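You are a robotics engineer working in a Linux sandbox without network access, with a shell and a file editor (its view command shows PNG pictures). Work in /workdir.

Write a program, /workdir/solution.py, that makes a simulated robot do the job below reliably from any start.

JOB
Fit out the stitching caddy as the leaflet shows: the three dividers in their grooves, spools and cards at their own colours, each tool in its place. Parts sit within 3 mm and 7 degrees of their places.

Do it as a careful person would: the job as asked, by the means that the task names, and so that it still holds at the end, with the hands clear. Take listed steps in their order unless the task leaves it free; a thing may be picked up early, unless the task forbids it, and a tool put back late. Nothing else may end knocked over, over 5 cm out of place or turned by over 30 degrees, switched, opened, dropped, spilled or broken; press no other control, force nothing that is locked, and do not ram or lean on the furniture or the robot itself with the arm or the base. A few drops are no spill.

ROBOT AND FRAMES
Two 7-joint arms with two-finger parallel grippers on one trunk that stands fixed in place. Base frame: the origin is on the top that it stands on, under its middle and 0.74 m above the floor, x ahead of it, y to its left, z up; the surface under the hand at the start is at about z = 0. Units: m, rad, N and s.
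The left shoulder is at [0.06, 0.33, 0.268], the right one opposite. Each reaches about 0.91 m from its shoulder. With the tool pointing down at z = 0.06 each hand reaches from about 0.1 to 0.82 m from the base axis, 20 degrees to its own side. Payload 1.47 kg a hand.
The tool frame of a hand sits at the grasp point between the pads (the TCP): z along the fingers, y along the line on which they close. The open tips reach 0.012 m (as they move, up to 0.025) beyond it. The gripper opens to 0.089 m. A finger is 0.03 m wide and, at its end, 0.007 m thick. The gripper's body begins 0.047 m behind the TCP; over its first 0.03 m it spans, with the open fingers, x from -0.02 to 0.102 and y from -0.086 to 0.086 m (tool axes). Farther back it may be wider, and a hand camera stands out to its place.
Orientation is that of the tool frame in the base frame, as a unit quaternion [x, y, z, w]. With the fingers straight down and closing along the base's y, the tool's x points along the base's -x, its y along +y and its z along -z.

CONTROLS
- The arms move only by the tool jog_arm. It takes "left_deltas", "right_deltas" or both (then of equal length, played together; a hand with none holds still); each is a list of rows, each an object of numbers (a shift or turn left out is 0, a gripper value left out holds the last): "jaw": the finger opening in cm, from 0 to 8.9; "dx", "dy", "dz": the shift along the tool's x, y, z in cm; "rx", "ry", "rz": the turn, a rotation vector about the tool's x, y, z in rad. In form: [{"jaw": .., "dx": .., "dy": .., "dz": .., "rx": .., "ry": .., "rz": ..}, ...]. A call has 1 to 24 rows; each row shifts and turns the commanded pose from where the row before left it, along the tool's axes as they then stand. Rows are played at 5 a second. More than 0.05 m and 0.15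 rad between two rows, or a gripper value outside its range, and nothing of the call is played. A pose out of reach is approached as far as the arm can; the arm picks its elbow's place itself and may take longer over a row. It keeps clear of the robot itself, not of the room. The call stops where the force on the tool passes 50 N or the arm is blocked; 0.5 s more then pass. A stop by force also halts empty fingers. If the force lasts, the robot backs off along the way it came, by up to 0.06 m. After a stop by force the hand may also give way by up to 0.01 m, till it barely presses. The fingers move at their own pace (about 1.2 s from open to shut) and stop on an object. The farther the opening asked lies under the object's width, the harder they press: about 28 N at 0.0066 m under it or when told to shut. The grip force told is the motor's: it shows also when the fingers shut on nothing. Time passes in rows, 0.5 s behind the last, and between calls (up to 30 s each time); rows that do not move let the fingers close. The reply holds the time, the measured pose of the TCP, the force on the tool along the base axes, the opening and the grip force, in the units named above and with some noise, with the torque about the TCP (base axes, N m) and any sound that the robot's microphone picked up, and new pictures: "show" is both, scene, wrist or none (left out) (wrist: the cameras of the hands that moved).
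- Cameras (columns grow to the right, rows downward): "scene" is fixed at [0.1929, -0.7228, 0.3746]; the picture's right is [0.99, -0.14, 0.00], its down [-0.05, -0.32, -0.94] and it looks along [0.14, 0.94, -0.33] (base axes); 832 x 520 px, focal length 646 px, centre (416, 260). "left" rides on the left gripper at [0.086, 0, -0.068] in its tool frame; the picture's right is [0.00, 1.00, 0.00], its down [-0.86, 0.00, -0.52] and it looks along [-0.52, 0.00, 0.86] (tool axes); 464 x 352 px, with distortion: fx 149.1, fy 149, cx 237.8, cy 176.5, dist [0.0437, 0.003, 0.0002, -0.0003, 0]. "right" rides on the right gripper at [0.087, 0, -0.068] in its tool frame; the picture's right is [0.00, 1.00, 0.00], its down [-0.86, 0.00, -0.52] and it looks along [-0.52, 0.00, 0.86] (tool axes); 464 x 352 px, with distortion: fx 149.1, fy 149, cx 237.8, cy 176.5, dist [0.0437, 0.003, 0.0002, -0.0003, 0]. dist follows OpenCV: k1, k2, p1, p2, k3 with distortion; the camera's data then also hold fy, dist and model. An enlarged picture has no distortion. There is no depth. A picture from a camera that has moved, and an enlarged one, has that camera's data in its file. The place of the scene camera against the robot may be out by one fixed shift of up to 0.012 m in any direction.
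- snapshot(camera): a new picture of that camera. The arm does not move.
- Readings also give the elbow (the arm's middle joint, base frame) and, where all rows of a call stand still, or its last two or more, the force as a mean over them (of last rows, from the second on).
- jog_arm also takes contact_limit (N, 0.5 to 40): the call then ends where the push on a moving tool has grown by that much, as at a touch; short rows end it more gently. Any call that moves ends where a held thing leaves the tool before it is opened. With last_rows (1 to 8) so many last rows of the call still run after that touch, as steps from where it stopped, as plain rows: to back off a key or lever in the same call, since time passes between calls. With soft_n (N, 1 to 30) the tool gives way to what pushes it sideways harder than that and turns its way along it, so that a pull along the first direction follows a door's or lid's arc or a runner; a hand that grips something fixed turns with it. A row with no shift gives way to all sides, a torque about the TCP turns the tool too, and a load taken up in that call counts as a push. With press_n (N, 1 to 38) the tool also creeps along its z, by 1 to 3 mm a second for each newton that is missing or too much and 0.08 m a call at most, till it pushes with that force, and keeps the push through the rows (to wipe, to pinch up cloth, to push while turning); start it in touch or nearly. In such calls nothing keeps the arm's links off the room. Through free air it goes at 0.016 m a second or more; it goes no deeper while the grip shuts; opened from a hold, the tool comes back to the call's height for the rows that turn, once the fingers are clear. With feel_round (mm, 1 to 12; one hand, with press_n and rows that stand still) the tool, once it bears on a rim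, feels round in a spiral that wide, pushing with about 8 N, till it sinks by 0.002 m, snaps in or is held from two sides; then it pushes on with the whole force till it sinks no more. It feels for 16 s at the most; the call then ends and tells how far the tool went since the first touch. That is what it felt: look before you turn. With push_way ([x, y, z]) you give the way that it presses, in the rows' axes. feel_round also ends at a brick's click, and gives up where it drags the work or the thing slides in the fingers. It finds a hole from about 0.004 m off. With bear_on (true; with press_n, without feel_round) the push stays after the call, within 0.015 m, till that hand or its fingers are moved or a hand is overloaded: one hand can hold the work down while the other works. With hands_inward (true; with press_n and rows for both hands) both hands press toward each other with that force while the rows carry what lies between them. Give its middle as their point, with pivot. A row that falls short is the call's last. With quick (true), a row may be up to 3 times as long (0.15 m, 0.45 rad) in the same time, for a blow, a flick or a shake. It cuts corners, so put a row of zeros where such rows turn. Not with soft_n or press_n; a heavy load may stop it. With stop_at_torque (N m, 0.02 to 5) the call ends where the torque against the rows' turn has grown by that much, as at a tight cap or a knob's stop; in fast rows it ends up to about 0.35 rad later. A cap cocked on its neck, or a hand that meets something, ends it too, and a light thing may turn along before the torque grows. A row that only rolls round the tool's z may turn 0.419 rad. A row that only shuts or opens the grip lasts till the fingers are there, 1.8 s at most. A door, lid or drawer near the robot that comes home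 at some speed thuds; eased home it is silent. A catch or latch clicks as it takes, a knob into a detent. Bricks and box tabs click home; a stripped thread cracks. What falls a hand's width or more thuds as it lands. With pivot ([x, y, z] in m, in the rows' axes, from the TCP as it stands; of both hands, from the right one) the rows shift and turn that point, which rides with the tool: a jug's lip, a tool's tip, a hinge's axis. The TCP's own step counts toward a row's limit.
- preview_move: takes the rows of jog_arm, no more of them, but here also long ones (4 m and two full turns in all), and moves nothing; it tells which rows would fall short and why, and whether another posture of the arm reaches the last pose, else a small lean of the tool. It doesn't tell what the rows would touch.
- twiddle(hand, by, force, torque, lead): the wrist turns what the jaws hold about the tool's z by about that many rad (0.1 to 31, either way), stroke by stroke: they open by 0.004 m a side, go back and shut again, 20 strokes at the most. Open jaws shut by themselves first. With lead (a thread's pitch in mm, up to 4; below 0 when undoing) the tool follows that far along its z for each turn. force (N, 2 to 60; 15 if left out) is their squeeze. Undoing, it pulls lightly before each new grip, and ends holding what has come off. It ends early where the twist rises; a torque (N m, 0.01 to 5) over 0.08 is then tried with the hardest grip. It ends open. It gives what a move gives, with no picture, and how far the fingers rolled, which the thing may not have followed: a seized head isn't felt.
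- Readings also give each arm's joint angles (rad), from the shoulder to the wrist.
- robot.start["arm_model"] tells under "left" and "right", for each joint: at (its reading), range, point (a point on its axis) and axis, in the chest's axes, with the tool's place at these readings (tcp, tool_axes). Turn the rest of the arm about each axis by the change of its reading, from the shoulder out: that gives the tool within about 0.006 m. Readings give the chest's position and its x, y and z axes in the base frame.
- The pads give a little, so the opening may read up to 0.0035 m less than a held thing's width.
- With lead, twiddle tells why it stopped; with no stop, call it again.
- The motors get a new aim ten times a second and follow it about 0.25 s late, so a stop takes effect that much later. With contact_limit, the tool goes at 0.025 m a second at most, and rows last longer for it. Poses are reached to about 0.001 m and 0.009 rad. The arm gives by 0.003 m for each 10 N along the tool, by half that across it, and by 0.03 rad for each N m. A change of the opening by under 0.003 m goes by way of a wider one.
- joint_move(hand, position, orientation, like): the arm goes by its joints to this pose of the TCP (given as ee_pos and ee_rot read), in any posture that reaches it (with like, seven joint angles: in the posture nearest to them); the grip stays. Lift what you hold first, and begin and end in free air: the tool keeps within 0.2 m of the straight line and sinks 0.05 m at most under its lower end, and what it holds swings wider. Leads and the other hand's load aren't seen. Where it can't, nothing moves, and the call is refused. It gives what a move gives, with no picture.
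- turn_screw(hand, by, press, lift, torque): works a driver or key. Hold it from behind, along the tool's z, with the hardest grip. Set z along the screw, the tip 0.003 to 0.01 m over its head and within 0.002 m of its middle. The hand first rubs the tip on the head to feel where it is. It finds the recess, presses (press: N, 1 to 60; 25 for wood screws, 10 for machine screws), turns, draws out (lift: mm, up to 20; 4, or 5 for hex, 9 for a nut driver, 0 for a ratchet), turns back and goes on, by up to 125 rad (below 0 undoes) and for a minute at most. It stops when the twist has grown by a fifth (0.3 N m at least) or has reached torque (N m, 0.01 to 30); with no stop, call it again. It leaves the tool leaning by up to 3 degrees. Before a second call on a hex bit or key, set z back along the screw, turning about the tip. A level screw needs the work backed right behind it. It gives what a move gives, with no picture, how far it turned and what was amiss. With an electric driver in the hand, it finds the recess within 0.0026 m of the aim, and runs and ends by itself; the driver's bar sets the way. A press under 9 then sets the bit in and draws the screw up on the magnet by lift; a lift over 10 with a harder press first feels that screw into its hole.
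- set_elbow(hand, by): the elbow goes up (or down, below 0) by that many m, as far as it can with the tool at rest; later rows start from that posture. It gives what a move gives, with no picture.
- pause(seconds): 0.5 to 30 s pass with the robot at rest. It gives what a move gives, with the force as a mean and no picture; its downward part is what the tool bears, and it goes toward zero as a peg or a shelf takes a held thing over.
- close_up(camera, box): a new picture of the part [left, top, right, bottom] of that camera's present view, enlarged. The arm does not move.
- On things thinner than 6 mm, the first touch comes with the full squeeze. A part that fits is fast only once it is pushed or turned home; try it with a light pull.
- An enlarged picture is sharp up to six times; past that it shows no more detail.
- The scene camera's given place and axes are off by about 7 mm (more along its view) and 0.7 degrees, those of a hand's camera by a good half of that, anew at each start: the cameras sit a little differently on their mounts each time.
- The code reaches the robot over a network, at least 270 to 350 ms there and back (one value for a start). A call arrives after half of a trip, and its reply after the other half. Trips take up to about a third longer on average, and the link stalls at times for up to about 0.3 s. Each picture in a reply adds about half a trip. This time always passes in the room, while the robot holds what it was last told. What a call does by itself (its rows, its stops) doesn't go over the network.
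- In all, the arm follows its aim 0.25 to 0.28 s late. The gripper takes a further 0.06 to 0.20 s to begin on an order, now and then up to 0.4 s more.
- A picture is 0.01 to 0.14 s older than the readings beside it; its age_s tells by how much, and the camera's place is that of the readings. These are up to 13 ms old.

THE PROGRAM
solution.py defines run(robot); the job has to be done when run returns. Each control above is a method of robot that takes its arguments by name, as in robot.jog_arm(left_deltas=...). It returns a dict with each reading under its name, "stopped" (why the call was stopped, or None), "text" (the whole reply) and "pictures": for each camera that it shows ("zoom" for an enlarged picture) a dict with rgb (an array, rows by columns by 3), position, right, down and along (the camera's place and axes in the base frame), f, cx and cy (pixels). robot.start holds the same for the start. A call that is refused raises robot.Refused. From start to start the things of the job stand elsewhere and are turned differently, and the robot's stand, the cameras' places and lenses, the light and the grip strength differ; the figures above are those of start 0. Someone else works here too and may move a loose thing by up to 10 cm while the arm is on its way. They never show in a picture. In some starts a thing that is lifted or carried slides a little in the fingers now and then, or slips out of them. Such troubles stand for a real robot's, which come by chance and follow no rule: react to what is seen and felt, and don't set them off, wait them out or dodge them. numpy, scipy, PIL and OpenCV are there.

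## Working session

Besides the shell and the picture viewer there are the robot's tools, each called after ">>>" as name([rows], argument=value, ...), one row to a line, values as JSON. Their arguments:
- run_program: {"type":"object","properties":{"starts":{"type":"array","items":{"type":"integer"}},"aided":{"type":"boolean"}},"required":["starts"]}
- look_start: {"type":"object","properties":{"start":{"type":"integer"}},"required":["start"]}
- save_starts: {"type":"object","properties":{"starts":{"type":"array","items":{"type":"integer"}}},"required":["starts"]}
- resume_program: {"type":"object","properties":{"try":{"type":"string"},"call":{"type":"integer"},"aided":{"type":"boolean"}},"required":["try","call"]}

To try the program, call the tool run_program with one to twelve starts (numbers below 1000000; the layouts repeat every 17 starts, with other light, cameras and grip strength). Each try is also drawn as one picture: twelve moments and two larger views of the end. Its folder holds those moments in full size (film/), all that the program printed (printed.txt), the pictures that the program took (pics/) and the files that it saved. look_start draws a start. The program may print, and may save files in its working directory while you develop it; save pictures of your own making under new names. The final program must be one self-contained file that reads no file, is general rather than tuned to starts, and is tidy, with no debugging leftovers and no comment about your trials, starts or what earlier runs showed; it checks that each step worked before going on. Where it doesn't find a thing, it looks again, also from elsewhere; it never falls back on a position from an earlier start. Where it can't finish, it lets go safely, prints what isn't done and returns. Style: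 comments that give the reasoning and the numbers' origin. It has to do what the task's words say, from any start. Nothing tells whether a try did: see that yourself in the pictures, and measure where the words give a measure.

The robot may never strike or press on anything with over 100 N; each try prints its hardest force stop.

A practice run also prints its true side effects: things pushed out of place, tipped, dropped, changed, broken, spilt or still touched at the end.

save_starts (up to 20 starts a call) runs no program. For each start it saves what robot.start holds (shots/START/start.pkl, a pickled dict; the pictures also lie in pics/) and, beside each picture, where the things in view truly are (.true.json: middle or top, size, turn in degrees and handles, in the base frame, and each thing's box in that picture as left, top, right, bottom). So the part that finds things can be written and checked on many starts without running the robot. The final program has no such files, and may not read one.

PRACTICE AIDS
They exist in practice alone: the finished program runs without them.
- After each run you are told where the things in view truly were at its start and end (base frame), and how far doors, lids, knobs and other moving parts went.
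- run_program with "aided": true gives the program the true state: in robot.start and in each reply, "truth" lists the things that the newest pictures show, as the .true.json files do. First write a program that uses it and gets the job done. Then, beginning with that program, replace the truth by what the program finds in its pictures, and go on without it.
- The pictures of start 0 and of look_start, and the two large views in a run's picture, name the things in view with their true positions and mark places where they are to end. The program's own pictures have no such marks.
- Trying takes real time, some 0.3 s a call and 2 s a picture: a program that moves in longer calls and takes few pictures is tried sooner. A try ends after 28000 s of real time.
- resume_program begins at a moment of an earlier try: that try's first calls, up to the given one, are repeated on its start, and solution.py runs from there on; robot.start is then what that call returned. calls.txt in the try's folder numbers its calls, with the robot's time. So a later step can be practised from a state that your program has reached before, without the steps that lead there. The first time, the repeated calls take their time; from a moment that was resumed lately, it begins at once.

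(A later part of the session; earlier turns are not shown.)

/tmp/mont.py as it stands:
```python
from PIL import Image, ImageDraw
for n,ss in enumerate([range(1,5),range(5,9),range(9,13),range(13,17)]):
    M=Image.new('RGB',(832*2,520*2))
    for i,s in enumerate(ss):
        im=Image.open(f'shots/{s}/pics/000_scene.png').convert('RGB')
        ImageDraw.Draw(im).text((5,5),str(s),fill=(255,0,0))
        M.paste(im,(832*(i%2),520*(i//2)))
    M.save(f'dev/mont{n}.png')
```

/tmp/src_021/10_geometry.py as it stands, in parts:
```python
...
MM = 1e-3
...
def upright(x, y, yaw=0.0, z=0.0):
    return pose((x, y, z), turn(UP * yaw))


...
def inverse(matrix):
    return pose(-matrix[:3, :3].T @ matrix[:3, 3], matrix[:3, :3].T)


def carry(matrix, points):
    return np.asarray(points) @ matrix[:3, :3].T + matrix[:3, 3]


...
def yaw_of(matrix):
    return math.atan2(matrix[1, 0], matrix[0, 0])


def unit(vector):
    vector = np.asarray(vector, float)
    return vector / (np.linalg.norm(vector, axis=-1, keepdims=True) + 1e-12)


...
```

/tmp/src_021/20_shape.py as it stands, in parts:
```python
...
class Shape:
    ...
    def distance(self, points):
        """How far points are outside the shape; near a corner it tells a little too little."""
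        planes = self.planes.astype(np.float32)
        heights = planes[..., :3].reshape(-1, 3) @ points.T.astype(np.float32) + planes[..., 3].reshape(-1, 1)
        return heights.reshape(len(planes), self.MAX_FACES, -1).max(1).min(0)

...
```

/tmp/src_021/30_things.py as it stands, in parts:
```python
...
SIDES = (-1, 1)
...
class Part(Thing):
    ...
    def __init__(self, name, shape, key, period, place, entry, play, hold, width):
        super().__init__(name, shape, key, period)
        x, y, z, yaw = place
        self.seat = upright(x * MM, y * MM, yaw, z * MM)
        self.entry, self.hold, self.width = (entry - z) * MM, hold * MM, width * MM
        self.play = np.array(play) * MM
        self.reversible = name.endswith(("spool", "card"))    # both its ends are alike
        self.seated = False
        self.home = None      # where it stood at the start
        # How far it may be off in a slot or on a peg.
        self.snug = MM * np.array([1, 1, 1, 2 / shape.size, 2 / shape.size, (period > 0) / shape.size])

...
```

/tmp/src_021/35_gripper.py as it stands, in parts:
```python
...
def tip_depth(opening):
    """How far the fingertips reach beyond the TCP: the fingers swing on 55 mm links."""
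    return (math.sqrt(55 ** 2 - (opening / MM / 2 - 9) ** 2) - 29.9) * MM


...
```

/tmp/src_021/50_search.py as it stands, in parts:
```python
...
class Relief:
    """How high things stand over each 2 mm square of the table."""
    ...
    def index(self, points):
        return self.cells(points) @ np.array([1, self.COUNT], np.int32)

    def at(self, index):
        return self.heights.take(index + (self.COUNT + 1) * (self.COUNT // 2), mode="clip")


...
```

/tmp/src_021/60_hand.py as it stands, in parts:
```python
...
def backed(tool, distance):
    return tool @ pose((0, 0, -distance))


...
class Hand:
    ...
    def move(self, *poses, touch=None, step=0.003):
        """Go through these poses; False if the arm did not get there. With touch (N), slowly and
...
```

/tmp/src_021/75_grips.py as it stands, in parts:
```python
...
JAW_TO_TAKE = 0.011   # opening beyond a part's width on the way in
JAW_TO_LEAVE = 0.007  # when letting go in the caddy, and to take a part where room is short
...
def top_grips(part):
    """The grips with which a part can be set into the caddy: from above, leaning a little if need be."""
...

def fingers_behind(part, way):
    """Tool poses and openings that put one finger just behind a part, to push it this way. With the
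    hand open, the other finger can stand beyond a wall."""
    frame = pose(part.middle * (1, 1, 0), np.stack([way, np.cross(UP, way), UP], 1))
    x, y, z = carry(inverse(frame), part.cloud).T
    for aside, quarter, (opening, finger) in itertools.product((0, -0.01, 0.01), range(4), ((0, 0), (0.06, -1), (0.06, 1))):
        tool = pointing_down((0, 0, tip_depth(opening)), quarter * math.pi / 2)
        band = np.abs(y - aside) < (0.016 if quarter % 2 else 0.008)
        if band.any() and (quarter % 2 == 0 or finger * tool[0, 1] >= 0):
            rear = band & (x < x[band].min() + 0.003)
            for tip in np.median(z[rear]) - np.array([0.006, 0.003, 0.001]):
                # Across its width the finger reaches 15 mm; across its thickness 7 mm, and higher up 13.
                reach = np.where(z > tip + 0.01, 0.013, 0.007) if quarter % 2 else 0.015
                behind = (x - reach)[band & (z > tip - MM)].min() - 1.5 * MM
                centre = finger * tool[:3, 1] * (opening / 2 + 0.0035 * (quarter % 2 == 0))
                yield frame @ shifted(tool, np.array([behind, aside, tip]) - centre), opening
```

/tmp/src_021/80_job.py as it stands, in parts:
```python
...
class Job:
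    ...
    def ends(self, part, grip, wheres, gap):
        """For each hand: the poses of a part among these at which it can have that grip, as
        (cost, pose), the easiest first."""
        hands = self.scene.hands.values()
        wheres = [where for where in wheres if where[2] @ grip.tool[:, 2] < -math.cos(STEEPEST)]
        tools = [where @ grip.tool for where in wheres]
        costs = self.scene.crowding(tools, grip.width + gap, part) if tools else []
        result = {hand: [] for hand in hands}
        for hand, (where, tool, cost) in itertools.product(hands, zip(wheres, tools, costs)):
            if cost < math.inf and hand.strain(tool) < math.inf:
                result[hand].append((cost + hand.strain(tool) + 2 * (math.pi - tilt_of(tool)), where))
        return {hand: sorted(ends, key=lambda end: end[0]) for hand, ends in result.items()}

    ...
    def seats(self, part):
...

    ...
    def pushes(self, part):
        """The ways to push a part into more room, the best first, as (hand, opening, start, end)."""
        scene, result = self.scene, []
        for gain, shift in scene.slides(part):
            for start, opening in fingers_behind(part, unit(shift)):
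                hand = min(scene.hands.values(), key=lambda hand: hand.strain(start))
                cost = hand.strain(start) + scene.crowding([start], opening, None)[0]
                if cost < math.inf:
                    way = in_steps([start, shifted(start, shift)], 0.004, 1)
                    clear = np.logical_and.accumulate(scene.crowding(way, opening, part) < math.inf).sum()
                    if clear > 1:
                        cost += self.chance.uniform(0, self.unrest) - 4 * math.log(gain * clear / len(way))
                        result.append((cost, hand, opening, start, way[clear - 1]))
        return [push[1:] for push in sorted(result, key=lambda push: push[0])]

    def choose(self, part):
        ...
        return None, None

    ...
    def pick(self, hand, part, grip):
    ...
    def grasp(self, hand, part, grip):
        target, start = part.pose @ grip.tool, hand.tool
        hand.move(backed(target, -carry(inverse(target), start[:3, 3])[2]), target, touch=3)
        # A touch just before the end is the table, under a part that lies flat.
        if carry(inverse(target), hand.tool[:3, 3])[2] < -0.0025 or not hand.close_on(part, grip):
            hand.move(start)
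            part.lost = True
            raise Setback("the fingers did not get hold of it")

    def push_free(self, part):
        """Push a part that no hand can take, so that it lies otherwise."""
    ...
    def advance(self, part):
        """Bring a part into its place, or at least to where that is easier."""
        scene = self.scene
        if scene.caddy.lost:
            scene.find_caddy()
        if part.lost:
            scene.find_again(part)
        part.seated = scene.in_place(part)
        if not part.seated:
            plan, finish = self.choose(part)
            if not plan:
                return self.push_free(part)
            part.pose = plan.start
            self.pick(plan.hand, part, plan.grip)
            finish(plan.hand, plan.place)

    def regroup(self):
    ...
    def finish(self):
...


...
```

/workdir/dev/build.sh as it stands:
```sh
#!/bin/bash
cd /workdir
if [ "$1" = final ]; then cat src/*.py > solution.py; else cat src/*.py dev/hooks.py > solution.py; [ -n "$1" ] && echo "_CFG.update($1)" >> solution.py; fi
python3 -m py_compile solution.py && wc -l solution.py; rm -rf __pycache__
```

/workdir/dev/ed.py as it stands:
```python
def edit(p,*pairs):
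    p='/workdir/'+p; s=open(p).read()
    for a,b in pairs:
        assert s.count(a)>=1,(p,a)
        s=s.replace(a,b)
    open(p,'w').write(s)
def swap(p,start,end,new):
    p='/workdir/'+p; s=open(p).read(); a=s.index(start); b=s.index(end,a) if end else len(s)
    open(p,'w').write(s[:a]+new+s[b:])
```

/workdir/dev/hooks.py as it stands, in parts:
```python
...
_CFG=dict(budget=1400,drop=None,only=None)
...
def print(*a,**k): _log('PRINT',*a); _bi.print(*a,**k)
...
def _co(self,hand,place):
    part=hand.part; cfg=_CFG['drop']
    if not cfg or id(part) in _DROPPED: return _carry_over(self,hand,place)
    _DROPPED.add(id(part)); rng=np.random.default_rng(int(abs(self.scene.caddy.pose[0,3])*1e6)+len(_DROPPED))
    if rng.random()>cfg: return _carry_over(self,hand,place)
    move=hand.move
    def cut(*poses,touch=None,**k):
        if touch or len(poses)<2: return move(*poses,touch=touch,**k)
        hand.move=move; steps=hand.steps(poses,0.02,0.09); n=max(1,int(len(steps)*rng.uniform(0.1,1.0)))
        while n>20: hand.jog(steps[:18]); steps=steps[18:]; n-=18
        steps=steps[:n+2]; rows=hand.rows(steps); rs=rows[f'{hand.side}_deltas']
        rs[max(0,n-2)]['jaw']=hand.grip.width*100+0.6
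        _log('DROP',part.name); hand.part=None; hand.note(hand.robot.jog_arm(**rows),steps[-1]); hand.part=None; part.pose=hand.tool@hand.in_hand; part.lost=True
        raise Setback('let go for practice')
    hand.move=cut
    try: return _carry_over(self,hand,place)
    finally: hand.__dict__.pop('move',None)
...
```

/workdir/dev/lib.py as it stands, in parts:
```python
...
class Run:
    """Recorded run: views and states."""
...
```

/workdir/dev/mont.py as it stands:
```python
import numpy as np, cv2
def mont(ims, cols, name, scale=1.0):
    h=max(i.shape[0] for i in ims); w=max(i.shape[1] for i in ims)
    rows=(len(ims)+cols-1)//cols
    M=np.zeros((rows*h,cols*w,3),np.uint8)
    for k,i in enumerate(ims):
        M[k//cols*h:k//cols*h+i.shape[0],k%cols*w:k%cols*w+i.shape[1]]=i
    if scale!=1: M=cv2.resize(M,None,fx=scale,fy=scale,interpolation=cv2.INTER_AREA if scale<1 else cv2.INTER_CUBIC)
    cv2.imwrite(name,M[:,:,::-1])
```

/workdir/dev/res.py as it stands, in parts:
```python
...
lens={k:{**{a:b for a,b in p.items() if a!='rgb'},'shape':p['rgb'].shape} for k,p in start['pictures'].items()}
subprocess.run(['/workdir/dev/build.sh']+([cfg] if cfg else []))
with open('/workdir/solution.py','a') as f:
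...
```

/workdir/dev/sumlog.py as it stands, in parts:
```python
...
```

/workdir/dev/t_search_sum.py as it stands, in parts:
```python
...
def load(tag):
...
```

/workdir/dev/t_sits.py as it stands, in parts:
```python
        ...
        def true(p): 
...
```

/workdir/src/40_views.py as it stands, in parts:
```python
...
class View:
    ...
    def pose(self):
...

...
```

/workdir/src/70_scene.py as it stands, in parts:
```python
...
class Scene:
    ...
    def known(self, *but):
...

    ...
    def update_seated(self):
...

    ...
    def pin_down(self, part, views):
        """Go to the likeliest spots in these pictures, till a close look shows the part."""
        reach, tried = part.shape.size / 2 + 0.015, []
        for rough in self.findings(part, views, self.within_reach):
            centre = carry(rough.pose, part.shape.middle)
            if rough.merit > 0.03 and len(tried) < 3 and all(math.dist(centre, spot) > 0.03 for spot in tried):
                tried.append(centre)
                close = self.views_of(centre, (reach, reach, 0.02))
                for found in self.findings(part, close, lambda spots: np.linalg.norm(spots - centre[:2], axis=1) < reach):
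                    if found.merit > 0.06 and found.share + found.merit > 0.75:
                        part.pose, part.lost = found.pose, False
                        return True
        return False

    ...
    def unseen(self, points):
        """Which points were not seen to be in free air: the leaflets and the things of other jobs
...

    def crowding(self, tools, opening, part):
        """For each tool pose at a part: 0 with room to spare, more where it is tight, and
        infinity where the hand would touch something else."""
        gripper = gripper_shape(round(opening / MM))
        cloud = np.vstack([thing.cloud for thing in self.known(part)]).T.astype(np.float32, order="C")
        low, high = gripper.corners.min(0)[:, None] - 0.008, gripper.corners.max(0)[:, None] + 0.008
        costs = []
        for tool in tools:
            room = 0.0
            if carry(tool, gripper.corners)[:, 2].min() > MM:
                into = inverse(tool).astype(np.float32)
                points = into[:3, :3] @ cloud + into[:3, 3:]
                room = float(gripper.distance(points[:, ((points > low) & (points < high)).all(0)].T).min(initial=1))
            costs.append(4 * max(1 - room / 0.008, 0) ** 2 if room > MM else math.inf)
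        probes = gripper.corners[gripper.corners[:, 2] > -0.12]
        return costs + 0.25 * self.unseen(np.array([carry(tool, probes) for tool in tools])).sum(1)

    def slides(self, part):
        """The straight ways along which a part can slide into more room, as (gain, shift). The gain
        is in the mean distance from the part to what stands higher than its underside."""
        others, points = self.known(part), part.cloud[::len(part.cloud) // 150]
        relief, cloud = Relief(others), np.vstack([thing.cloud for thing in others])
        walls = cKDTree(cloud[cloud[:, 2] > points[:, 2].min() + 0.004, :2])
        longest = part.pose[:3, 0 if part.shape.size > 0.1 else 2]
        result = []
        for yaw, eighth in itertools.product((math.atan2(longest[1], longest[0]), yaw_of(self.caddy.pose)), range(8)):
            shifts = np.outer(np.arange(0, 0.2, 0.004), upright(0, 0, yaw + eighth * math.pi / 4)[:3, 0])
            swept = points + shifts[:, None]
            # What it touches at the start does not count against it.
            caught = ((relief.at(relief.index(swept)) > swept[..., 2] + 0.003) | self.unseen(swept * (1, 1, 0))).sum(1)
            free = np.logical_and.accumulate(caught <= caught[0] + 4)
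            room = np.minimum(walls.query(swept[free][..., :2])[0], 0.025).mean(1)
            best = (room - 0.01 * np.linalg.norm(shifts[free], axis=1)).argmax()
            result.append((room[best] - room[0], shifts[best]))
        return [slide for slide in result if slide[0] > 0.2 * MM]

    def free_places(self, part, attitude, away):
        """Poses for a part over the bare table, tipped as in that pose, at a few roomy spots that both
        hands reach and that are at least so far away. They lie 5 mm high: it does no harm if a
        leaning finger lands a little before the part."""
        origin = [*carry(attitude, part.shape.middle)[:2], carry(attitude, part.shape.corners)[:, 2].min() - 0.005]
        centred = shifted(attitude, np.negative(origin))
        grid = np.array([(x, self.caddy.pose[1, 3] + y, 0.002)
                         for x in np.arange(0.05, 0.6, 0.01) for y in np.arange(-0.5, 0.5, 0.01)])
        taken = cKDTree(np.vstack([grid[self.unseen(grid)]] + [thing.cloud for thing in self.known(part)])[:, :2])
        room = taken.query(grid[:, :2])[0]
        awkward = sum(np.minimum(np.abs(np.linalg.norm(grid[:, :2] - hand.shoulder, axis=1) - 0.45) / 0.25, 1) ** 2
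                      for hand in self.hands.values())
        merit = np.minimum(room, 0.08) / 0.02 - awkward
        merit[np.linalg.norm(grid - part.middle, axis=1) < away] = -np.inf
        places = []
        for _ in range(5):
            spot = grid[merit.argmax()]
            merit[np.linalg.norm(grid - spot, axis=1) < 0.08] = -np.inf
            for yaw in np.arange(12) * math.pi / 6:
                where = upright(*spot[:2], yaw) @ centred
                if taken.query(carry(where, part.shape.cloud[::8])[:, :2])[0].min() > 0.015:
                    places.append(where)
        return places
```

```bash
cd /workdir; cat > /tmp/e.py <<'E'
import sys; sys.path.insert(0,'/workdir/dev')
from ed import *
edit('src/80_job.py',
('''        costs = self.scene.crowding(tools, grip.width + gap, part) if tools else []''',
'''        costs = self.scene.crowding(tools, grip.width + gap, part, grip.width) if tools else []'''),
('''        hand.move(backed(target, -carry(inverse(target), start[:3, 3])[2]), target, touch=3)
''','''        arrived = hand.move(backed(target, -carry(inverse(target), start[:3, 3])[2]), target, touch=3)
        if arrived and part.period and grip.width > part.width:
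            # A thin edge is easily missed, so the fingertips go on till they feel what it lies on.
            hand.move(backed(target, -0.003), touch=2, step=0.001)
'''),
('''        for gain, shift in scene.slides(part):
            for start, opening in fingers_behind(part, unit(shift)):''',
'''        for gain, spot, shift in scene.slides(part):
            for start, opening in fingers_behind(part, spot, unit(shift)):'''),
('''            plan, finish = self.choose(part)
            if not plan:
                return self.push_free(part)
            part.pose = plan.start
            self.pick(plan.hand, part, plan.grip)
            finish(plan.hand, plan.place)
''','''            plan, finish = self.choose(part) if part.misses < 4 else (None, None)
            if not plan:
                part.misses = 0
                return self.push_free(part)
            part.pose, part.misses = plan.start, part.misses + 1
            self.pick(plan.hand, part, plan.grip)
            part.misses = 0
            finish(plan.hand, plan.place)
'''))
edit('src/30_things.py',
('''        self.home = None      # where it stood at the start
''','''        self.home = None      # where it stood at the start
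        self.misses = 0       # how often in a row the fingers have failed to take it
'''))
edit('src/75_grips.py',
('''def fingers_behind(part, way):
    """Tool poses and openings that put one finger just behind a part, to push it this way. With the
    hand open, the other finger can stand beyond a wall."""
    frame = pose(part.middle * (1, 1, 0),''','''def fingers_behind(part, spot, way):
    """Tool poses and openings that put one finger just behind a part, to push that spot of it this
    way. With the hand open, the other finger can stand beyond a wall."""
    frame = pose(spot * (1, 1, 0),'''))
edit('src/70_scene.py',
('''    def crowding(self, tools, opening, part):
        """For each tool pose at a part: 0 with room to spare, more where it is tight, and
        infinity where the hand would touch something else."""''',
'''    def crowding(self, tools, opening, part, width=math.inf):
        """For each tool pose at a part: 0 with room to spare, more where it is tight, and infinity
        where the hand would touch something else, or pinch it as the pads close to this width."""'''),
('''                room = float(gripper.distance(points[:, ((points > low) & (points < high)).all(0)].T).min(initial=1))
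''','''                x, y, z = points = points[:, ((points > low) & (points < high)).all(0)]
                pinched = (abs(x) < 0.015) & (width - 0.004 < 2 * abs(y)) & (2 * abs(y) < opening) & (z < tip_depth(opening))
                room = 0.0 if pinched.any() else float(gripper.distance(points.T).min(initial=1))
'''),
('''            if rough.merit > 0.03 and len(tried) < 3 and all(math.dist(centre, spot) > 0.03 for spot in tried):''',
'''            # Where the table was not seen bare, a poor fit is most likely a picture on the leaflet.
            likely = rough.merit > 0.03 and (rough.share > 0.55 or not self.unseen(centre))
            if likely and len(tried) < 3 and all(math.dist(centre, spot) > 0.03 for spot in tried):'''))
swap('src/70_scene.py','    def slides(self, part):','    def free_places(','''    def slides(self, part):
        """The straight ways along which a part can slide into more room, or one end of a divider can
        swing there, as (gain, spot on the part, shift). The gain is in the mean distance to what
        stands higher than the underside."""
        others, whole = self.known(part), part.cloud[::len(part.cloud) // 150]
        relief, cloud = Relief(others), np.vstack([thing.cloud for thing in others])
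        walls = cKDTree(cloud[cloud[:, 2] > whole[:, 2].min() + 0.004, :2])
        longest = part.pose[:3, 0 if part.shape.size > 0.1 else 2]
        yaws = np.add.outer((math.atan2(longest[1], longest[0]), yaw_of(self.caddy.pose)), np.arange(8) * math.pi / 4)
        trials = [(whole, yaw, 0.2) for yaw in yaws.ravel()]
        if part.shape.size > 0.1:
            ends = [whole[s * (whole - part.middle) @ longest > part.shape.size / 2 - 0.035] for s in SIDES]
            trials += [(end, yaw, 0.03) for end in ends for yaw in yaws[0, 2::4]]
        result = []
        for points, yaw, farthest in trials:
            shifts = np.outer(np.arange(0, farthest, 0.004), upright(0, 0, yaw)[:3, 0])
            swept = points + shifts[:, None]
            # What it touches at the start does not count against it.
            caught = ((relief.at(relief.index(swept)) > swept[..., 2] + 0.003) | self.unseen(swept * (1, 1, 0))).sum(1)
            free = np.logical_and.accumulate(caught <= caught[0] + 4)
            room = np.minimum(walls.query(swept[free][..., :2])[0], 0.025).mean(1)
            best = (room - 0.01 * np.linalg.norm(shifts[free], axis=1)).argmax()
            result.append((room[best] - room[0], (points.min(0) + points.max(0)) / 2, shifts[best]))
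        return [slide for slide in result if slide[0] > 0.2 * MM]

''')
E
python3 /tmp/e.py; cat > dev/t_tmp.py <<'E'
from lib import *
R=Run('021_start10')
for k,(n,st) in enumerate(R.states[:4]):
    if k==0: continue
    job=R.job(k); part=job.scene.parts[0]
    print(st['n'],[(round(g*1000,1),np.round(s*1000).tolist(),np.round(d*1000).tolist()) for g,s,d in job.scene.slides(part)])
    P=job.pushes(part); print(len(P),[(h.side,o,np.round(a[:3,3]*1000).tolist(),np.round(b[:3,3]*1000).tolist()) for h,o,a,b in P[:3]])
E
python3 dev/t_tmp.py | cut -c1-600; cat dev/t_opt.py dev/t_loc.py
```

```text
95 [(np.float64(18.4), [415.0, 104.0, 10.0], [2.0, 196.0, 0.0]), (np.float64(18.7), [415.0, 104.0, 10.0], [4.0, 196.0, 0.0]), (np.float64(1.5), [415.0, 52.0, 9.0], [8.0, -0.0, 0.0]), (np.float64(14.2), [416.0, 154.0, 10.0], [-28.0, 0.0, 0.0])]
68 [('left', 0, [438.0, 143.0, 36.0], [410.0, 144.0, 36.0]), ('left', 0, [438.0, 143.0, 38.0], [410.0, 144.0, 38.0]), ('left', 0, [438.0, 153.0, 36.0], [410.0, 154.0, 36.0])]
148 [(np.float64(18.5), [415.0, 104.0, 9.0], [1.0, 196.0, 0.0]), (np.float64(0.3), [415.0, 104.0, 9.0], [6.0, -6.0, 0.0]), (np.float64(0.3), [415.0, 104.0, 9.0], [6.0, 6.0, 0.0]), (np.float64(0.3), [415.0, 104.0, 9.0], [6.0, -6.0, 0.0]), (np.float64(0.3), [415.0, 104.0, 9.0], [6.0, 6.0, 0.0]), (np.float64(18.8), [415.0, 104.0, 9.0], [4.0, 196.0, 0.0]), (np.float64(1.7), [415.0, 52.0, 9.0], [8.0, -0.0, 0.0]), (np.float64(14.2), [416.0, 154.0, 10.0], [-28.0, 0.0, 0.0])]
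90 [('left', 0, [438.0, 143.0, 36.0], [410.0, 144.0, 36.0]), ('left', 0, [438.0, 143.0, 38.0], [410.0, 144.0, 38.0]), ('left', 0, [438.0, 153.0, 36.0], [410.0, 154.0, 36.0])]
201 [(np.float64(18.4), [416.0, 102.0, 10.0], [-0.0, 196.0, 0.0]), (np.float64(18.8), [416.0, 102.0, 10.0], [4.0, 184.0, 0.0]), (np.float64(1.0), [416.0, 50.0, 10.0], [4.0, 0.0, 0.0]), (np.float64(14.2), [416.0, 152.0, 10.0], [-28.0, -0.0, 0.0])]
60 [('left', 0, [438.0, 142.0, 37.0], [410.0, 142.0, 37.0]), ('left', 0, [438.0, 142.0, 39.0], [410.0, 142.0, 39.0]), ('left', 0, [438.0, 152.0, 37.0], [410.0, 152.0, 37.0])]
from lib import *
R=Run(sys.argv[1]); n=int(sys.argv[2]); k=max(j for j,(_,s) in enumerate(R.states) if s['n']<=n)
job=R.job(k); sc=job.scene; part=next(p for p in sc.parts if p.name==R.states[k][0] and not p.seated); print(part.name,R.states[k][1]['n'],part.middle.round(3),part.pose[:3,2].round(2))
t=time.time()
for plans,finish in job.options(part):
    plans=sorted(plans,key=lambda p:p.cost); print(finish.__name__,len(plans),f'{time.time()-t:.1f}s'); t=time.time()
    for r in plans[:int(sys.argv[3]) if len(sys.argv)>3 else 3]:
        k=r.start@r.grip.tool; print('  ',r.hand.side,round(r.cost,2),'g',round(r.grip.cost,2),'pick',(k[:3,3]*1000).round(),r.hand.polar(k).round(2),k[:3,2].round(2),'place',(r.place[:3,3]*1000).round(),r.hand.polar(r.place).round(2),r.place[:3,2].round(2))
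from lib import *
from t_search import load,TR,cal
for d in sorted(TR)[int(sys.argv[1])::int(sys.argv[2])]:
    vs=load(d); t=time.time()
    class R: start=pickle.load(open('runs/016_start0/rec.pkl','rb'))[0] if 0 else pickle.load(open('shots/0/start.pkl','rb')); Refused=ValueError
    sc=Scene(R()); sc.locate(sc.caddy,vs,0.06); e=np.linalg.norm(sc.caddy.pose[:2,3]-cal[d,'left'][1][:2,3])*1000
    sc.caddy.pose=cal[d,'left'][1]; sc.locate(sc.card_rack,vs,0.3)
    if sc.locate(sc.divider_rack,vs,0.3): sc.locate_dividers(vs)
    for p in sc.parts:
        if p.key!='oak': sc.locate(p,vs,0.12)
    out=[]
    for p in sc.parts:
        tru=[u['centre'][:2] for u in TR[d] if p.name.split()[-1] in u['name'] and ('divider' not in p.name or p.name==u['name'])]
        out.append('LOST' if p.lost else round(min([np.hypot(*(p.middle[:2]-u)) for u in tru]+[9])*1000))
    t1=time.time(); sc.map_free_air(vs)
    print(d[5:],'caddy',round(e),out,sc.card_rack.lost,f'{t1-t:.0f}s {time.time()-t1:.0f}s',flush=True)
```

```bash
cat /tmp/bash_jobs.1000/71243a57f9fb/stdout; cd /workdir; ls shots | tr '\n' ' '; ls shots/3 shots/3/pics; python3 -c "
import json,glob
for t in json.load(open(glob.glob('shots/3/pics/*scene.true.json')[0])): print(str(t)[:170])" | head -30
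```

```text
old 178 Counter({(False, 'ok'): 82, (True, 'rank1'): 81, (False, 'none'): 7, (True, 'rank2'): 3, (False, 'MISS'): 3, (True, 'MISS'): 1, (False, 'WRONG'): 1}) time 753
a 178 Counter({(False, 'ok'): 86, (True, 'rank1'): 81, (False, 'none'): 7, (True, 'rank2'): 2, (True, 'rank3'): 1, (True, 'rank6'): 1}) time 1109
('017_start0', 13) thimble 3 WRONG 0.30/0.46/1/13 0.28/0.45/1/12 || ok 0.44/0.72/1/2 0.42/0.70/1/2
('017_start0', 32) teal card 12 rank2 0.17/0.46/320/51 0.14/0.90/1/1 || rank2 0.18/0.47/321/51 0.17/0.46/320/51
('017_start1', 11) orange card 12 rank2 0.15/0.47/382/79 0.14/0.90/1/1 || rank3 0.27/0.67/382/61 0.15/0.47/382/79
('017_start2', 16) thimble 3 MISS 0.09/0.28/4/173 0.06/0.16/2/105 || ok 0.23/0.78/2/0 0.23/0.77/2/0
('018_start3', 19) orange card 3 MISS 0.11/0.36/2/10 0.11/0.39/2/3 || ok 0.29/0.84/1/0 0.12/0.39/2/3
('018_start3', 39) teal card 12 rank1 0.11/0.82/1/0 0.08/0.27/325/73 || rank2 0.24/0.66/328/52 0.11/0.82/1/0
('018_start6', 14) thimble 12 rank2 0.19/0.46/348/0 0.18/0.39/3/91 || rank1 0.31/0.86/1/0 0.23/0.51/2/154
('021_start10', 10) orange card 12 MISS 0.13/0.40/290/28 0.12/0.40/276/36 || rank6 0.15/0.58/280/36 0.14/0.46/290/29
('021_start10', 17) orange card 3 MISS 0.06/0.28/11/9 0.06/0.28/11/30 || ok 0.20/0.81/1/0 0.09/0.32/7/18
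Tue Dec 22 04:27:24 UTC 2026
0 1 10 11 12 13 14 15 16 2 3 4 5 6 7 8 9 shots/3:
pics
start.pkl

shots/3/pics:
000_left.json
000_left.png
000_left.true.json
000_right.json
000_right.png
000_right.true.json
000_scene.json
000_scene.png
000_scene.true.json
time_s
things
```

```bash
cd /workdir; sed -i 's/rough.share > 0.55 or not self.unseen/rough.share > 0.7 or not self.unseen/' src/70_scene.py; cat dev/cover.py | head -40; for d in runs/*/; do [ -f $d/fits.pkl ] && echo -n "$(basename $d) "; done; python3 - <<'E'
import json
for t in json.load(open('shots/3/pics/000_scene.true.json'))['things'][:30]: print({k:v for k,v in t.items() if k in('name','centre','yaw','top')})
E
```

```text
"""cover.py drops.pkl out.pkl [prev.pkl: only those that had none]: first option with a plan for each simulated drop"""
from lib import *
drops=pickle.load(open(sys.argv[1],'rb')); prev=pickle.load(open(sys.argv[3],'rb')) if len(sys.argv)>3 else None
jobs={}
def setup(run,i,P):
    if run not in jobs: R=Run(run); jobs[run]=R.job(0),[x[1] for x in R.states[0][1]['things'][3:]]
    job,home=jobs[run]; sc=job.scene
    for k,p in enumerate(sc.parts): p.seated=k<i; p.pose=home[k]; p.lost=False
    sc.update_seated(); sc.parts[i].pose=P; return job,sc.parts[i]
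if __name__=='__main__':
  res=[]
  for n,(run,i,P) in enumerate(drops):
    if prev and prev[n][0]>=0: res.append(prev[n]); continue
    job,part=setup(run,i,P); t=time.time(); o=-1
    if job.scene.in_place(part): o=0
    else:
      for k,(plans,fin) in enumerate(job.options(part)):
        if plans: o=k+(k>0 and not part.period); break
    res.append((o,time.time()-t))
  pickle.dump(res,open(sys.argv[2],'wb'))
012_start0 012_start1 012_start2 012_start3 014_start0 014_start3 015_start0 016_start0 016_start1 016_start12 016_start2 016_start5 017_start0 017_start1 017_start12 017_start2 017_start5 017_start9 018_start3 018_start6 020_start3 021_start10 021_start4 021_start7 {'name': 'stitching caddy', 'centre': [0.305, 0.03, 0.021], 'yaw': -90.0}
{'name': 'handle divider', 'centre': [0.476, 0.03, 0.037], 'yaw': -90.0}
{'name': 'short divider', 'centre': [0.43, 0.113, 0.014], 'yaw': -90.0}
{'name': 'short divider', 'centre': [0.43, -0.053, 0.014], 'yaw': -90.0}
{'name': 'silk spool', 'centre': [0.396, 0.331, 0.02], 'yaw': 81.0}
{'name': 'silk spool', 'centre': [0.114, 0.143, 0.02], 'yaw': 80.0}
{'name': 'silk spool', 'centre': [0.205, 0.262, 0.02], 'yaw': -31.0}
{'name': 'silk spool', 'centre': [0.291, 0.241, 0.02], 'yaw': -41.0}
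{'name': 'floss card', 'centre': [0.259, -0.203, 0.023], 'yaw': -90.0}
{'name': 'floss card', 'centre': [0.259, -0.157, 0.023], 'yaw': -90.0}
{'name': 'floss card', 'centre': [0.331, -0.203, 0.023], 'yaw': -90.0}
{'name': 'floss card', 'centre': [0.331, -0.157, 0.023], 'yaw': -90.0}
{'name': 'barrel pincushion', 'centre': [0.431, 0.263, 0.024], 'yaw': 27.0}
{'name': 'needle case', 'centre': [0.193, 0.065, 0.034], 'yaw': 63.0}
{'name': 'steel thimble', 'centre': [0.478, -0.31, 0.011], 'yaw': -30.0}
{'name': 'caddy leaflet', 'centre': [0.613, 0.008, 0.133], 'yaw': -91.0}
```

```bash
cd /workdir; cat > dev/t_nom.py <<'E'
"""For recorded layouts: with the earlier parts (or all other parts) seated, the cheapest top grip at each seat, by hand."""
from lib import *
runs=sys.argv[1:] or '017_start0 017_start1 017_start2 020_start3 021_start4 017_start5 018_start6 021_start7 017_start9 021_start10 017_start12'.split()
for run in runs:
    R=Run(run); job=R.job(0); sc=job.scene; home=[p.pose for p in sc.parts]
    print(run,'caddy',(sc.caddy.pose[:2,3]*1000).round(),round(math.degrees(yaw_of(sc.caddy.pose))))
    for mode in ('order','last'):
        line=''
        for i,part in enumerate(sc.parts):
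            for k,p in enumerate(sc.parts): p.seated=k<i if mode=='order' else k!=i and k<13; p.pose=home[k]
            sc.update_seated(); best={h:99 for h in sc.hands.values()}
            for g in sorted(top_grips(part),key=lambda g:g.cost):
                if g.gap!=JAW_TO_TAKE: continue
                for h,e in job.ends(part,g,job.seats(part),JAW_TO_LEAVE).items():
                    if e: best[h]=min(best[h],e[0][0]+g.cost)
            line+=f" {part.name[:3]}:"+'/'.join('-' if c==99 else f'{c:.0f}' for c in best.values())
        print('  ',mode,line,flush=True)
E
time python3 dev/t_nom.py
```

```text
017_start0 caddy [318.  55.] -84
   order  sho:0/0 sho:1/1 blu:2/1 gre:1/1 yel:1/1 red:1/1 tea:0/0 ora:0/0 pur:0/0 pin:0/0 thi:2/2 nee:0/0 pin:1/1 han:0/0
   last  sho:0/0 sho:1/1 blu:2/1 gre:1/1 yel:1/1 red:1/1 tea:0/0 ora:0/0 pur:0/0 pin:0/0 thi:2/2 nee:0/0 pin:1/1 han:0/0
017_start1 caddy [257.  24.] -111
   order  sho:0/0 sho:1/1 blu:1/1 gre:1/1 yel:1/1 red:1/1 tea:1/1 ora:0/0 pur:0/0 pin:0/0 thi:2/2 nee:0/0 pin:1/1 han:0/0
   last  sho:0/0 sho:1/1 blu:1/1 gre:1/1 yel:1/1 red:1/1 tea:1/1 ora:0/0 pur:0/0 pin:0/0 thi:2/2 nee:0/0 pin:1/1 han:0/0
017_start2 caddy [287.  25.] -95
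   order  sho:0/0 sho:1/1 blu:1/1 gre:1/2 yel:1/1 red:1/1 tea:0/0 ora:0/0 pur:1/1 pin:0/0 thi:2/2 nee:0/0 pin:1/1 han:0/0
   last  sho:0/0 sho:1/1 blu:1/1 gre:1/2 yel:1/1 red:1/1 tea:0/0 ora:0/0 pur:1/1 pin:0/0 thi:2/2 nee:0/0 pin:1/1 han:0/0Traceback (most recent call last):
  File "/workdir/dev/t_nom.py", line 5, in <module>
    R=Run(run); job=R.job(0); sc=job.scene; home=[p.pose for p in sc.parts]
                    ~~~~~^^^
  File "/workdir/dev/lib.py", line 25, in job
    job=Job(R()); sc=job.scene; st=st or s.states[k][1]
                                         ~~~~~~~~^^^
IndexError: list index out of range

real	0m20.495s
user	0m32.562s
sys	0m0.471s
```

```bash
cd /workdir; python3 dev/t_nom.py 018_start3 021_start4 017_start5 018_start6 021_start7 017_start9 021_start10 017_start12 | grep -v last;  python3 - <<'E'
import json
for s in range(17):
    T=json.load(open(f'shots/{s}/pics/000_scene.true.json'))['things']
    print(s,[(t['centre'][:2],t['yaw']) for t in T if t['name']=='stitching caddy'],end='; ')
E
```

```text
018_start3 caddy [306.  31.] -90
   order  sho:0/0 sho:1/1 blu:1/1 gre:1/1 yel:1/1 red:1/1 tea:0/0 ora:0/0 pur:0/0 pin:0/0 thi:2/2 nee:0/0 pin:1/1 han:0/0
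021_start4 caddy [297.  30.] -75
   order  sho:0/0 sho:1/1 blu:1/2 gre:1/2 yel:1/1 red:1/1 tea:0/0 ora:0/0 pur:0/0 pin:0/0 thi:2/2 nee:0/0 pin:1/1 han:0/1
017_start5 caddy [271. 338.] -83
   order  sho:1/10 sho:1/2 blu:2/6 gre:2/6 yel:1/4 red:1/3 tea:1/1 ora:1/2 pur:0/1 pin:0/1 thi:2/3 nee:0/2 pin:4/6 han:1/2
018_start6 caddy [255. 371.] -86
   order  sho:1/- sho:1/4 blu:1/7 gre:2/7 yel:1/4 red:1/3 tea:1/3 ora:1/5 pur:0/1 pin:0/2 thi:3/3 nee:0/2 pin:4/13 han:2/4
021_start7 caddy [268. 290.] -83
   order  sho:1/3 sho:1/1 blu:2/7 gre:3/6 yel:1/3 red:2/2 tea:0/0 ora:1/1 pur:0/0 pin:0/0 thi:2/3 nee:0/1 pin:4/4 han:1/2
017_start9 caddy [221.  28.] 165
   order  sho:0/0 sho:1/1 blu:1/1 gre:1/1 yel:1/1 red:1/1 tea:4/6 ora:2/3 pur:6/5 pin:3/3 thi:2/3 nee:0/0 pin:1/1 han:1/1
021_start10 caddy [324.   1.] -91
   order  sho:0/0 sho:1/1 blu:1/1 gre:1/1 yel:1/1 red:1/1 tea:0/0 ora:0/0 pur:0/0 pin:0/0 thi:2/2 nee:0/0 pin:1/1 han:0/0
017_start12 caddy [316.  58.] -93
   order  sho:0/0 sho:1/1 blu:1/1 gre:1/1 yel:1/1 red:1/1 tea:0/0 ora:0/0 pur:0/0 pin:0/0 thi:2/2 nee:0/0 pin:1/1 han:0/0
0 [([0.317, 0.055], -84.0)]; 1 [([0.258, 0.024], -111.0)]; 2 [([0.287, 0.026], -95.0)]; 3 [([0.305, 0.03], -90.0)]; 4 [([0.297, 0.031], -75.0)]; 5 [([0.271, 0.338], -83.0)]; 6 [([0.256, 0.372], -86.0)]; 7 [([0.268, 0.29], -83.0)]; 8 [([0.319, 0.044], -88.0)]; 9 [([0.221, 0.028], 165.0)]; 10 [([0.323, 0.001], -91.0)]; 11 [([0.29, -0.009], -98.0)]; 12 [([0.316, 0.058], -93.0)]; 13 [([0.319, 0.005], -86.0)]; 14 [([0.325, 0.01], -85.0)]; 15 [([0.279, 0.199], -94.0)]; 16 [([0.272, 0.017], -97.0)]; 
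```

```bash
cd /workdir; python3 - <<'E'
import sys; sys.path.insert(0,'/workdir/dev')
from ed import *
edit('dev/hooks.py',("    if not cfg or id(part) in _DROPPED: return","    if not cfg or id(part) in _DROPPED or not any(w in part.name for w in _CFG.get('drops',[''])): return"))
E
dev/build.sh "drop=1.0,budget=1300,drops=('red','thimble','needle','pincu','handle')"; python3 dev/names.py | grep -v "unused local"
```

```text
2259 solution.py
unused []
unused methods []
unknown attributes []
long lines 9
```

>>> run_program(starts=[6,8,11], aided=true)

```text
start 6: the program ran to its end; ended at 2607 s after 1301 calls; force stops 3, the hardest at 60 N; side effects: none; picture: runs/022_start6/film.png
truly, at the start (base frame, m): stitching caddy middle [0.256, 0.372, 0.021], turned -86.0 degrees; handle divider middle [0.426, 0.38, 0.037], turned -90.0 degrees; short divider middle [0.38, 0.463, 0.014], turned -90.0 degrees; short divider middle [0.38, 0.297, 0.014], turned -90.0 degrees; silk spool middle [0.263, 0.671, 0.02], turned 54.0 degrees; silk spool middle [0.118, 0.509, 0.02], turned 155.0 degrees; silk spool middle [0.129, 0.593, 0.02], turned -32.0 degrees; silk spool middle [0.195, 0.543, 0.02], turned -145.0 degrees; floss card middle [0.209, 0.147, 0.023], turned -90.0 degrees; floss card middle [0.209, 0.193, 0.023], turned -90.0 degrees; floss card middle [0.281, 0.147, 0.023], turned -90.0 degrees; floss card middle [0.281, 0.193, 0.023], turned -90.0 degrees; barrel pincushion middle [0.011, 0.592, 0.024], turned -47.0 degrees; needle case middle [0.366, 0.153, 0.034], turned -172.0 degrees; spindle gear middle [0.325, -0.01, 0.037], turned -90.0 degrees; crank handle middle [0.4, -0.058, 0.02], turned -90.0 degrees
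truly, at the end (base frame, m): stitching caddy middle [0.26, 0.37, 0.021], turned -86.0 degrees; handle divider middle [0.384, 0.378, 0.046], turned -89.0 degrees; short divider middle [0.257, 0.407, 0.022], turned -176.0 degrees; short divider middle [0.262, 0.333, 0.022], turned 4.0 degrees; silk spool middle [0.289, 0.467, 0.028], turned 151.0 degrees; silk spool middle [0.291, 0.431, 0.028], turned -158.0 degrees; silk spool middle [0.219, 0.463, 0.028], turned 77.0 degrees; silk spool middle [0.22, 0.427, 0.028], turned -96.0 degrees; floss card middle [0.3, 0.314, 0.031], turned -86.0 degrees; floss card middle [0.301, 0.278, 0.031], turned -86.0 degrees; floss card middle [0.228, 0.309, 0.031], turned -86.0 degrees; floss card middle [0.23, 0.273, 0.031], turned -86.0 degrees; barrel pincushion middle [0.225, 0.367, 0.032], turned -114.0 degrees; needle case middle [0.294, 0.389, 0.042], turned -130.0 degrees; steel thimble middle [0.296, 0.354, 0.039], turned -167.0 degrees; caddy leaflet middle [0.564, 0.418, 0.133], turned -89.0 degrees
red spool: let go for practice
purple card: it slipped out of the fingers
thimble: let go for practice
needle case: let go for practice
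pincushion: let go for practice
handle divider: let go for practice
handle divider: it is not where it was
handle divider: it is nowhere to be seen
budget

start 8: the program ran to its end; ended at 2331 s after 1301 calls; force stops 0; side effects: none; picture: runs/022_start8/film.png
truly, at the start (base frame, m): stitching caddy middle [0.319, 0.044, 0.021], turned -88.0 degrees; handle divider middle [0.476, 0.03, 0.037], turned -90.0 degrees; short divider middle [0.43, 0.113, 0.014], turned -90.0 degrees; short divider middle [0.43, -0.053, 0.014], turned -90.0 degrees; silk spool middle [0.177, 0.207, 0.02], turned 71.0 degrees; silk spool middle [0.185, 0.081, 0.02], turned 60.0 degrees; silk spool middle [0.175, 0.312, 0.02], turned -30.0 degrees; silk spool middle [0.342, 0.261, 0.02], turned -141.0 degrees; floss card middle [0.259, -0.203, 0.023], turned -90.0 degrees; floss card middle [0.259, -0.157, 0.023], turned -90.0 degrees; floss card middle [0.331, -0.203, 0.023], turned -90.0 degrees; floss card middle [0.331, -0.157, 0.023], turned -90.0 degrees; barrel pincushion middle [0.161, 0.003, 0.024], turned 177.0 degrees; needle case middle [0.41, -0.239, 0.034], turned 160.0 degrees; steel thimble middle [0.306, -0.277, 0.011], turned -115.0 degrees; caddy leaflet middle [0.602, 0.062, 0.133], turned -90.0 degrees
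truly, at the end (base frame, m): stitching caddy middle [0.32, 0.046, 0.021], turned -89.0 degrees; handle divider middle [0.476, 0.03, 0.037], turned -90.0 degrees; short divider middle [0.319, 0.084, 0.022], turned 2.0 degrees; short divider middle [0.32, 0.009, 0.022], turned 1.0 degrees; silk spool middle [0.354, 0.106, 0.028], turned 54.0 degrees; silk spool middle [0.283, 0.105, 0.028], turned 168.0 degrees; floss card middle [0.358, -0.012, 0.031], turned 91.0 degrees; floss card middle [0.359, -0.046, 0.031], turned -89.0 degrees; floss card middle [0.285, -0.013, 0.031], turned -88.0 degrees; floss card middle [0.286, -0.05, 0.031], turned -89.0 degrees; barrel pincushion middle [0.284, 0.046, 0.032], turned 95.0 degrees; needle case middle [0.356, 0.064, 0.042], turned -152.0 degrees; caddy leaflet middle [0.602, 0.062, 0.133], turned -90.0 degrees; gear bridge middle [0.44, -0.62, 0.016], turned -90.0 degrees; large gear middle [0.275, -0.415, 0.027], turned -90.0 degrees; medium gear middle [0.375, -0.435, 0.008], turned -90.0 degrees
red spool: let go for practice
pink card: it slipped out of the fingers
thimble: let go for practice
thimble: it is nowhere to be seen
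needle case: let go for practice
pincushion: let go for practice
thimble: it is nowhere to be seen
budget

start 11: the program ran to its end; ended at 2379 s after 1301 calls; force stops 0; side effects: none; picture: runs/022_start11/film.png
truly, at the start (base frame, m): stitching caddy middle [0.29, -0.009, 0.021], turned -98.0 degrees; handle divider middle [0.476, 0.03, 0.037], turned -90.0 degrees; short divider middle [0.43, 0.113, 0.014], turned -90.0 degrees; short divider middle [0.43, -0.053, 0.014], turned -90.0 degrees; silk spool middle [0.21, 0.221, 0.02], turned -128.0 degrees; silk spool middle [0.264, 0.195, 0.02], turned -102.0 degrees; silk spool middle [0.335, 0.169, 0.02], turned 176.0 degrees; floss card middle [0.259, -0.203, 0.023], turned -90.0 degrees; floss card middle [0.259, -0.157, 0.023], turned -90.0 degrees; floss card middle [0.331, -0.203, 0.023], turned -90.0 degrees; floss card middle [0.331, -0.157, 0.023], turned -90.0 degrees; barrel pincushion middle [0.55, 0.302, 0.024], turned 179.0 degrees; needle case middle [0.421, -0.176, 0.034], turned -123.0 degrees; steel thimble middle [0.283, -0.253, 0.011], turned 41.0 degrees; folded t-shirt middle [0.345, 0.516, 0.03], turned -89.0 degrees; folded t-shirt middle [0.351, 0.522, 0.01], turned -91.0 degrees
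truly, at the end (base frame, m): stitching caddy middle [0.291, -0.009, 0.021], turned -98.0 degrees; handle divider middle [0.476, 0.03, 0.037], turned -90.0 degrees; short divider middle [0.297, 0.029, 0.022], turned -8.0 degrees; short divider middle [0.286, -0.046, 0.022], turned -8.0 degrees; silk spool middle [0.339, 0.08, 0.028], turned -169.0 degrees; silk spool middle [0.335, 0.045, 0.028], turned -81.0 degrees; silk spool middle [0.269, 0.09, 0.028], turned -77.0 degrees; silk spool middle [0.264, 0.054, 0.028], turned 154.0 degrees; floss card middle [0.318, -0.072, 0.031], turned -98.0 degrees; floss card middle [0.313, -0.107, 0.031], turned -98.0 degrees; floss card middle [0.246, -0.062, 0.031], turned -98.0 degrees; floss card middle [0.242, -0.098, 0.031], turned -98.0 degrees; barrel pincushion middle [0.55, 0.302, 0.024], turned 179.0 degrees; needle case middle [0.329, 0.003, 0.042], turned -144.0 degrees; steel thimble middle [0.325, -0.031, 0.039], turned 48.0 degrees; folded t-shirt middle [0.345, 0.516, 0.03], turned -89.0 degrees
red spool: let go for practice
teal card: it is not seen to sit in its place
orange card: it is not seen to sit in its place
thimble: let go for practice
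needle case: let go for practice
pincushion: the fingers did not get hold of it
pincushion: the fingers did not get hold of it
pincushion: the fingers did not get hold of it
pincushion: the fingers did not get hold of it
pincushion: no hand can take it where it is
pincushion: the fingers did not get hold of it
pincushion: the fingers did not get hold of it
pincushion: the fingers did not get hold of it
pincushion: the fingers did not get hold of it
pincushion: no hand can take it where it is
pincushion: the fingers did not get hold of it
pincushion: the fingers did not get hold of it
budget
```

```bash
cd /workdir; python3 dev/sumlog.py 022 | sed 's/\( #[0-9]*:[0-4][0-9]\)\{2,\}/ ../g' | grep -v "set_in #[0-9:]* #[0-9:]* c[0-9]* #[0-9:]* c[0-9]* #[0-9:]* L[-0-9.,]* \(S([0-9.]*) \|W \)*c[0-9]* \(#[0-9:]* \|.. \)*True[/0-9.]*$" | cut -c1-900
```

```text
## 022_start11
[773]pincushion: left 4.78 set_in #207:99 #208:00 S(80.4) >the fingers did not get hold of it #209:34 #210:98 ? #211:97 ? #212:97 left 4.79 set_in .. S(77.9) >the fingers did not get hold of it #215:36 #216:98 ? #217:93 ? #218:93 left 4.79 set_in #219:00 #220:99 S(77.7) >the fingers did not get hold of it #221:47 #222:99 ? #223:98 ? #224:98 left 5.62 set_in #225:99 #226:99 S(76.0) >the fingers did not get hold of it #227:39 #228:98 ? #229:92 ? #230:92 >no hand can take it where it is
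[958]inspect: c90 #232:90 True/0.7/0.2 #233:93 True/0.3/1.2 #234:89 True/0.8/0.4 #235:87 True/0.7/0.4 #236:85 True/0.9/0.7 #237:92 True/1.0/0.1 #238:92 #239:93 #240:83 True/0.5/0.2 #241:87 #242:59 #243:79 True/1.0/0.2 #244:88 #245:88 #246:83 True/1.1/0.2 #247:89 #248:77 #249:79 True/1.2/0.3 #250:92 True/1.1/0.6 #251:88 True/0.6/0.6
[971]pincushion: #252:39 #253:99 ? #254:98 ? #255:98 left 5.09 set_in .. S(76.0) >the fingers did not get hold of it #258:43 #259:98 ? #260:99 ? #261:99 left 5.09 set_in #262:99 #263:00 S(69.4) >the fingers did not get hold of it #264:38 #265:97 ? #266:92 ? #267:92 left 5.09 set_in .. S(69.5) >the fingers did not get hold of it #270:38 #271:99 ? #272:94 ? #273:94 left 5.3 set_in #274:99 #275:00 S(64.3) >the fingers did not get hold of it #276:44 #277:99 ? #278:96 ? #279:96 >no hand can take it where it is
[1187]inspect: c90 #281:90 True/0.2/0.1 #282:96 True/0.3/1.1 #283:89 True/0.5/0.2 #284:91 True/0.5/0.2 #285:88 True/0.9/0.4 #286:91 True/0.9/0.2 #287:90 #288:91 #289:86 True/0.4/0.2 #290:88 #291:62 #292:83 True/1.0/0.3 #293:87 #294:87 #295:79 True/1.0/0.5 #296:85 #297:77 #298:86 True/0.9/0.7 #299:91 True/1.0/1.1 #300:87 True/0.5/0.6
[1199]pincushion: #301:39 #302:98 ? #303:97 ? #304:97 left 4.76 set_in .. S(62.1) >the fingers did not get hold of it #307:42 #308:99 ? #309:98 ? #310:98 left 4.74 set_in .. S(62.7) >the fingers did not get hold of it [1301] END cpu 354 MB 348
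## 022_start6
[792]inspect: c87 #179:87 True/0.8/0.3 #180:92 True/0.5/0.3 #181:86 True/0.7/0.7 #182:89 True/0.5/0.6 #183:84 True/0.9/1.6 #184:91 True/0.7/1.0 #185:83 #186:84 #187:85 True/0.5/0.3 #188:89 #189:90 #190:66 True/0.2/0.7 #191:86 #192:73 #193:84 True/1.1/0.1 #194:85 #195:70 #196:58 True/0.5/0.2 #197:84 True/1.1/2.0 #198:92 True/0.8/0.2 #199:90 True/0.7/0.6
[804]handle divider: left 4.25 set_in #200:93 #201:94 >let go for practice .. ? .. ? .. ? .. ? .. ? #222:27 S(312.4) #223:44 #224:53 #225:42 #226:50 ? #227:26 #228:55 #229:28 ? #230:55 #231:43 #232:56 .. ? #235:57 #236:40 #237:61 .. ? #240:61 left 2.25 set_in #241:59 #242:55 >it is not where it was .. ? #247:41 #248:53 .. ? #251:53 .. ? .. ? .. ? .. ? #269:32 #270:54 #271:23 ? #272:54 S(311.7) .. ? .. ? .. ? .. ? .. ? >it is nowhere to be seen
[1152]inspect: c85 #295:86 True/0.7/0.4 #296:95 True/0.6/0.2 #297:81 True/0.6/0.9 #298:87 True/0.6/0.6 #299:83 True/0.7/1.7 #300:85 True/0.6/1.1 #301:86 #302:76 #303:86 True/0.3/0.3 #304:90 #305:90 #306:58 True/0.6/0.5 #307:85 #308:76 #309:85 True/1.0/0.1 #310:83 #311:54 #312:56 True/0.7/0.3 #313:87 True/1.1/2.3 #314:87 True/0.6/1.0 #315:90 True/0.9/0.5
[1163]handle divider: .. ? .. ? .. ? .. ? .. ? .. #338:55 #339:27 ? #340:55 S(311.3) #341:42 #342:50 #343:42 #344:52 ? .. ? .. ? #353:46 [1301] END cpu 654 MB 414
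## 022_start8
[418]pink card: right 0.35 set_in #109:94 #110:92 S(125.3) >it slipped out of the fingers .. ? #117:77 #118:77 ? #119:77 left 5.38 hand_over #120:82 #121:78 S(23.9) #122:83 #123:90 c87 #125:94 c79 #127:89 L-0.56,-0.05 S(68.7) c75 #129:87 .. True/0.6/0.0
[515]thimble: right 2.37 set_in #132:76 #133:75 >let go for practice #134:64 #135:75 #136:55 #137:00 ? .. ? .. #142:63 #143:54 #144:00 ? ? #145:53 #146:61 #147:54 #148:00 ? #149:64 #150:56 .. ? ? ? #153:82 #154:00 ? .. ? .. ? .. ? #161:35 >it is nowhere to be seen
[924]inspect: c90 #195:96 True/0.4/0.2 #196:94 True/0.6/0.1 #197:86 True/0.8/1.5 #198:88 True/0.5/1.7 #199:84 True/0.7/1.0 #200:90 True/0.7/1.6 #201:84 #202:67 #203:84 True/0.4/0.2 #204:86 #205:71 #206:58 True/0.8/0.1 #207:75 #208:75 #209:94 False/1.6/4.6 #210:65 #211:92 #212:66 False/2.6/7.0 #213:90 True/0.4/0.6 #214:88 True/0.7/0.2
[1056]thimble: #263:52 #264:64 #265:54 #266:00 ? ? .. #269:54 #270:00 ? ? #271:57 #272:00 ? #273:54 #274:70 .. ? ? ? #277:34 #278:77 #279:81 #280:00 ? .. ? .. ? .. ? #288:30 >it is nowhere to be seen
[1240]inspect: c89 #290:94 True/0.2/0.3 #291:94 True/0.6/0.2 #292:86 True/0.9/1.3 #293:88 True/0.5/2.1 #294:80 True/0.7/1.4 #295:89 True/0.7/1.8 #296:82 #297:61 #298:82 True/0.2/0.4 #299:87 #300:87 #301:59 True/1.0/0.2 #302:88 #303:78 #304:70 True/1.4/3.1 #305:91 #306:87 #307:90 True/0.8/0.4 #308:92 True/0.3/0.5 #309:89 True/0.8/0.5
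[1252]thimble: #310:64 #311:62 #312:55 #313:00 ? .. ? #316:21 [1301] END cpu 358 MB 391
```

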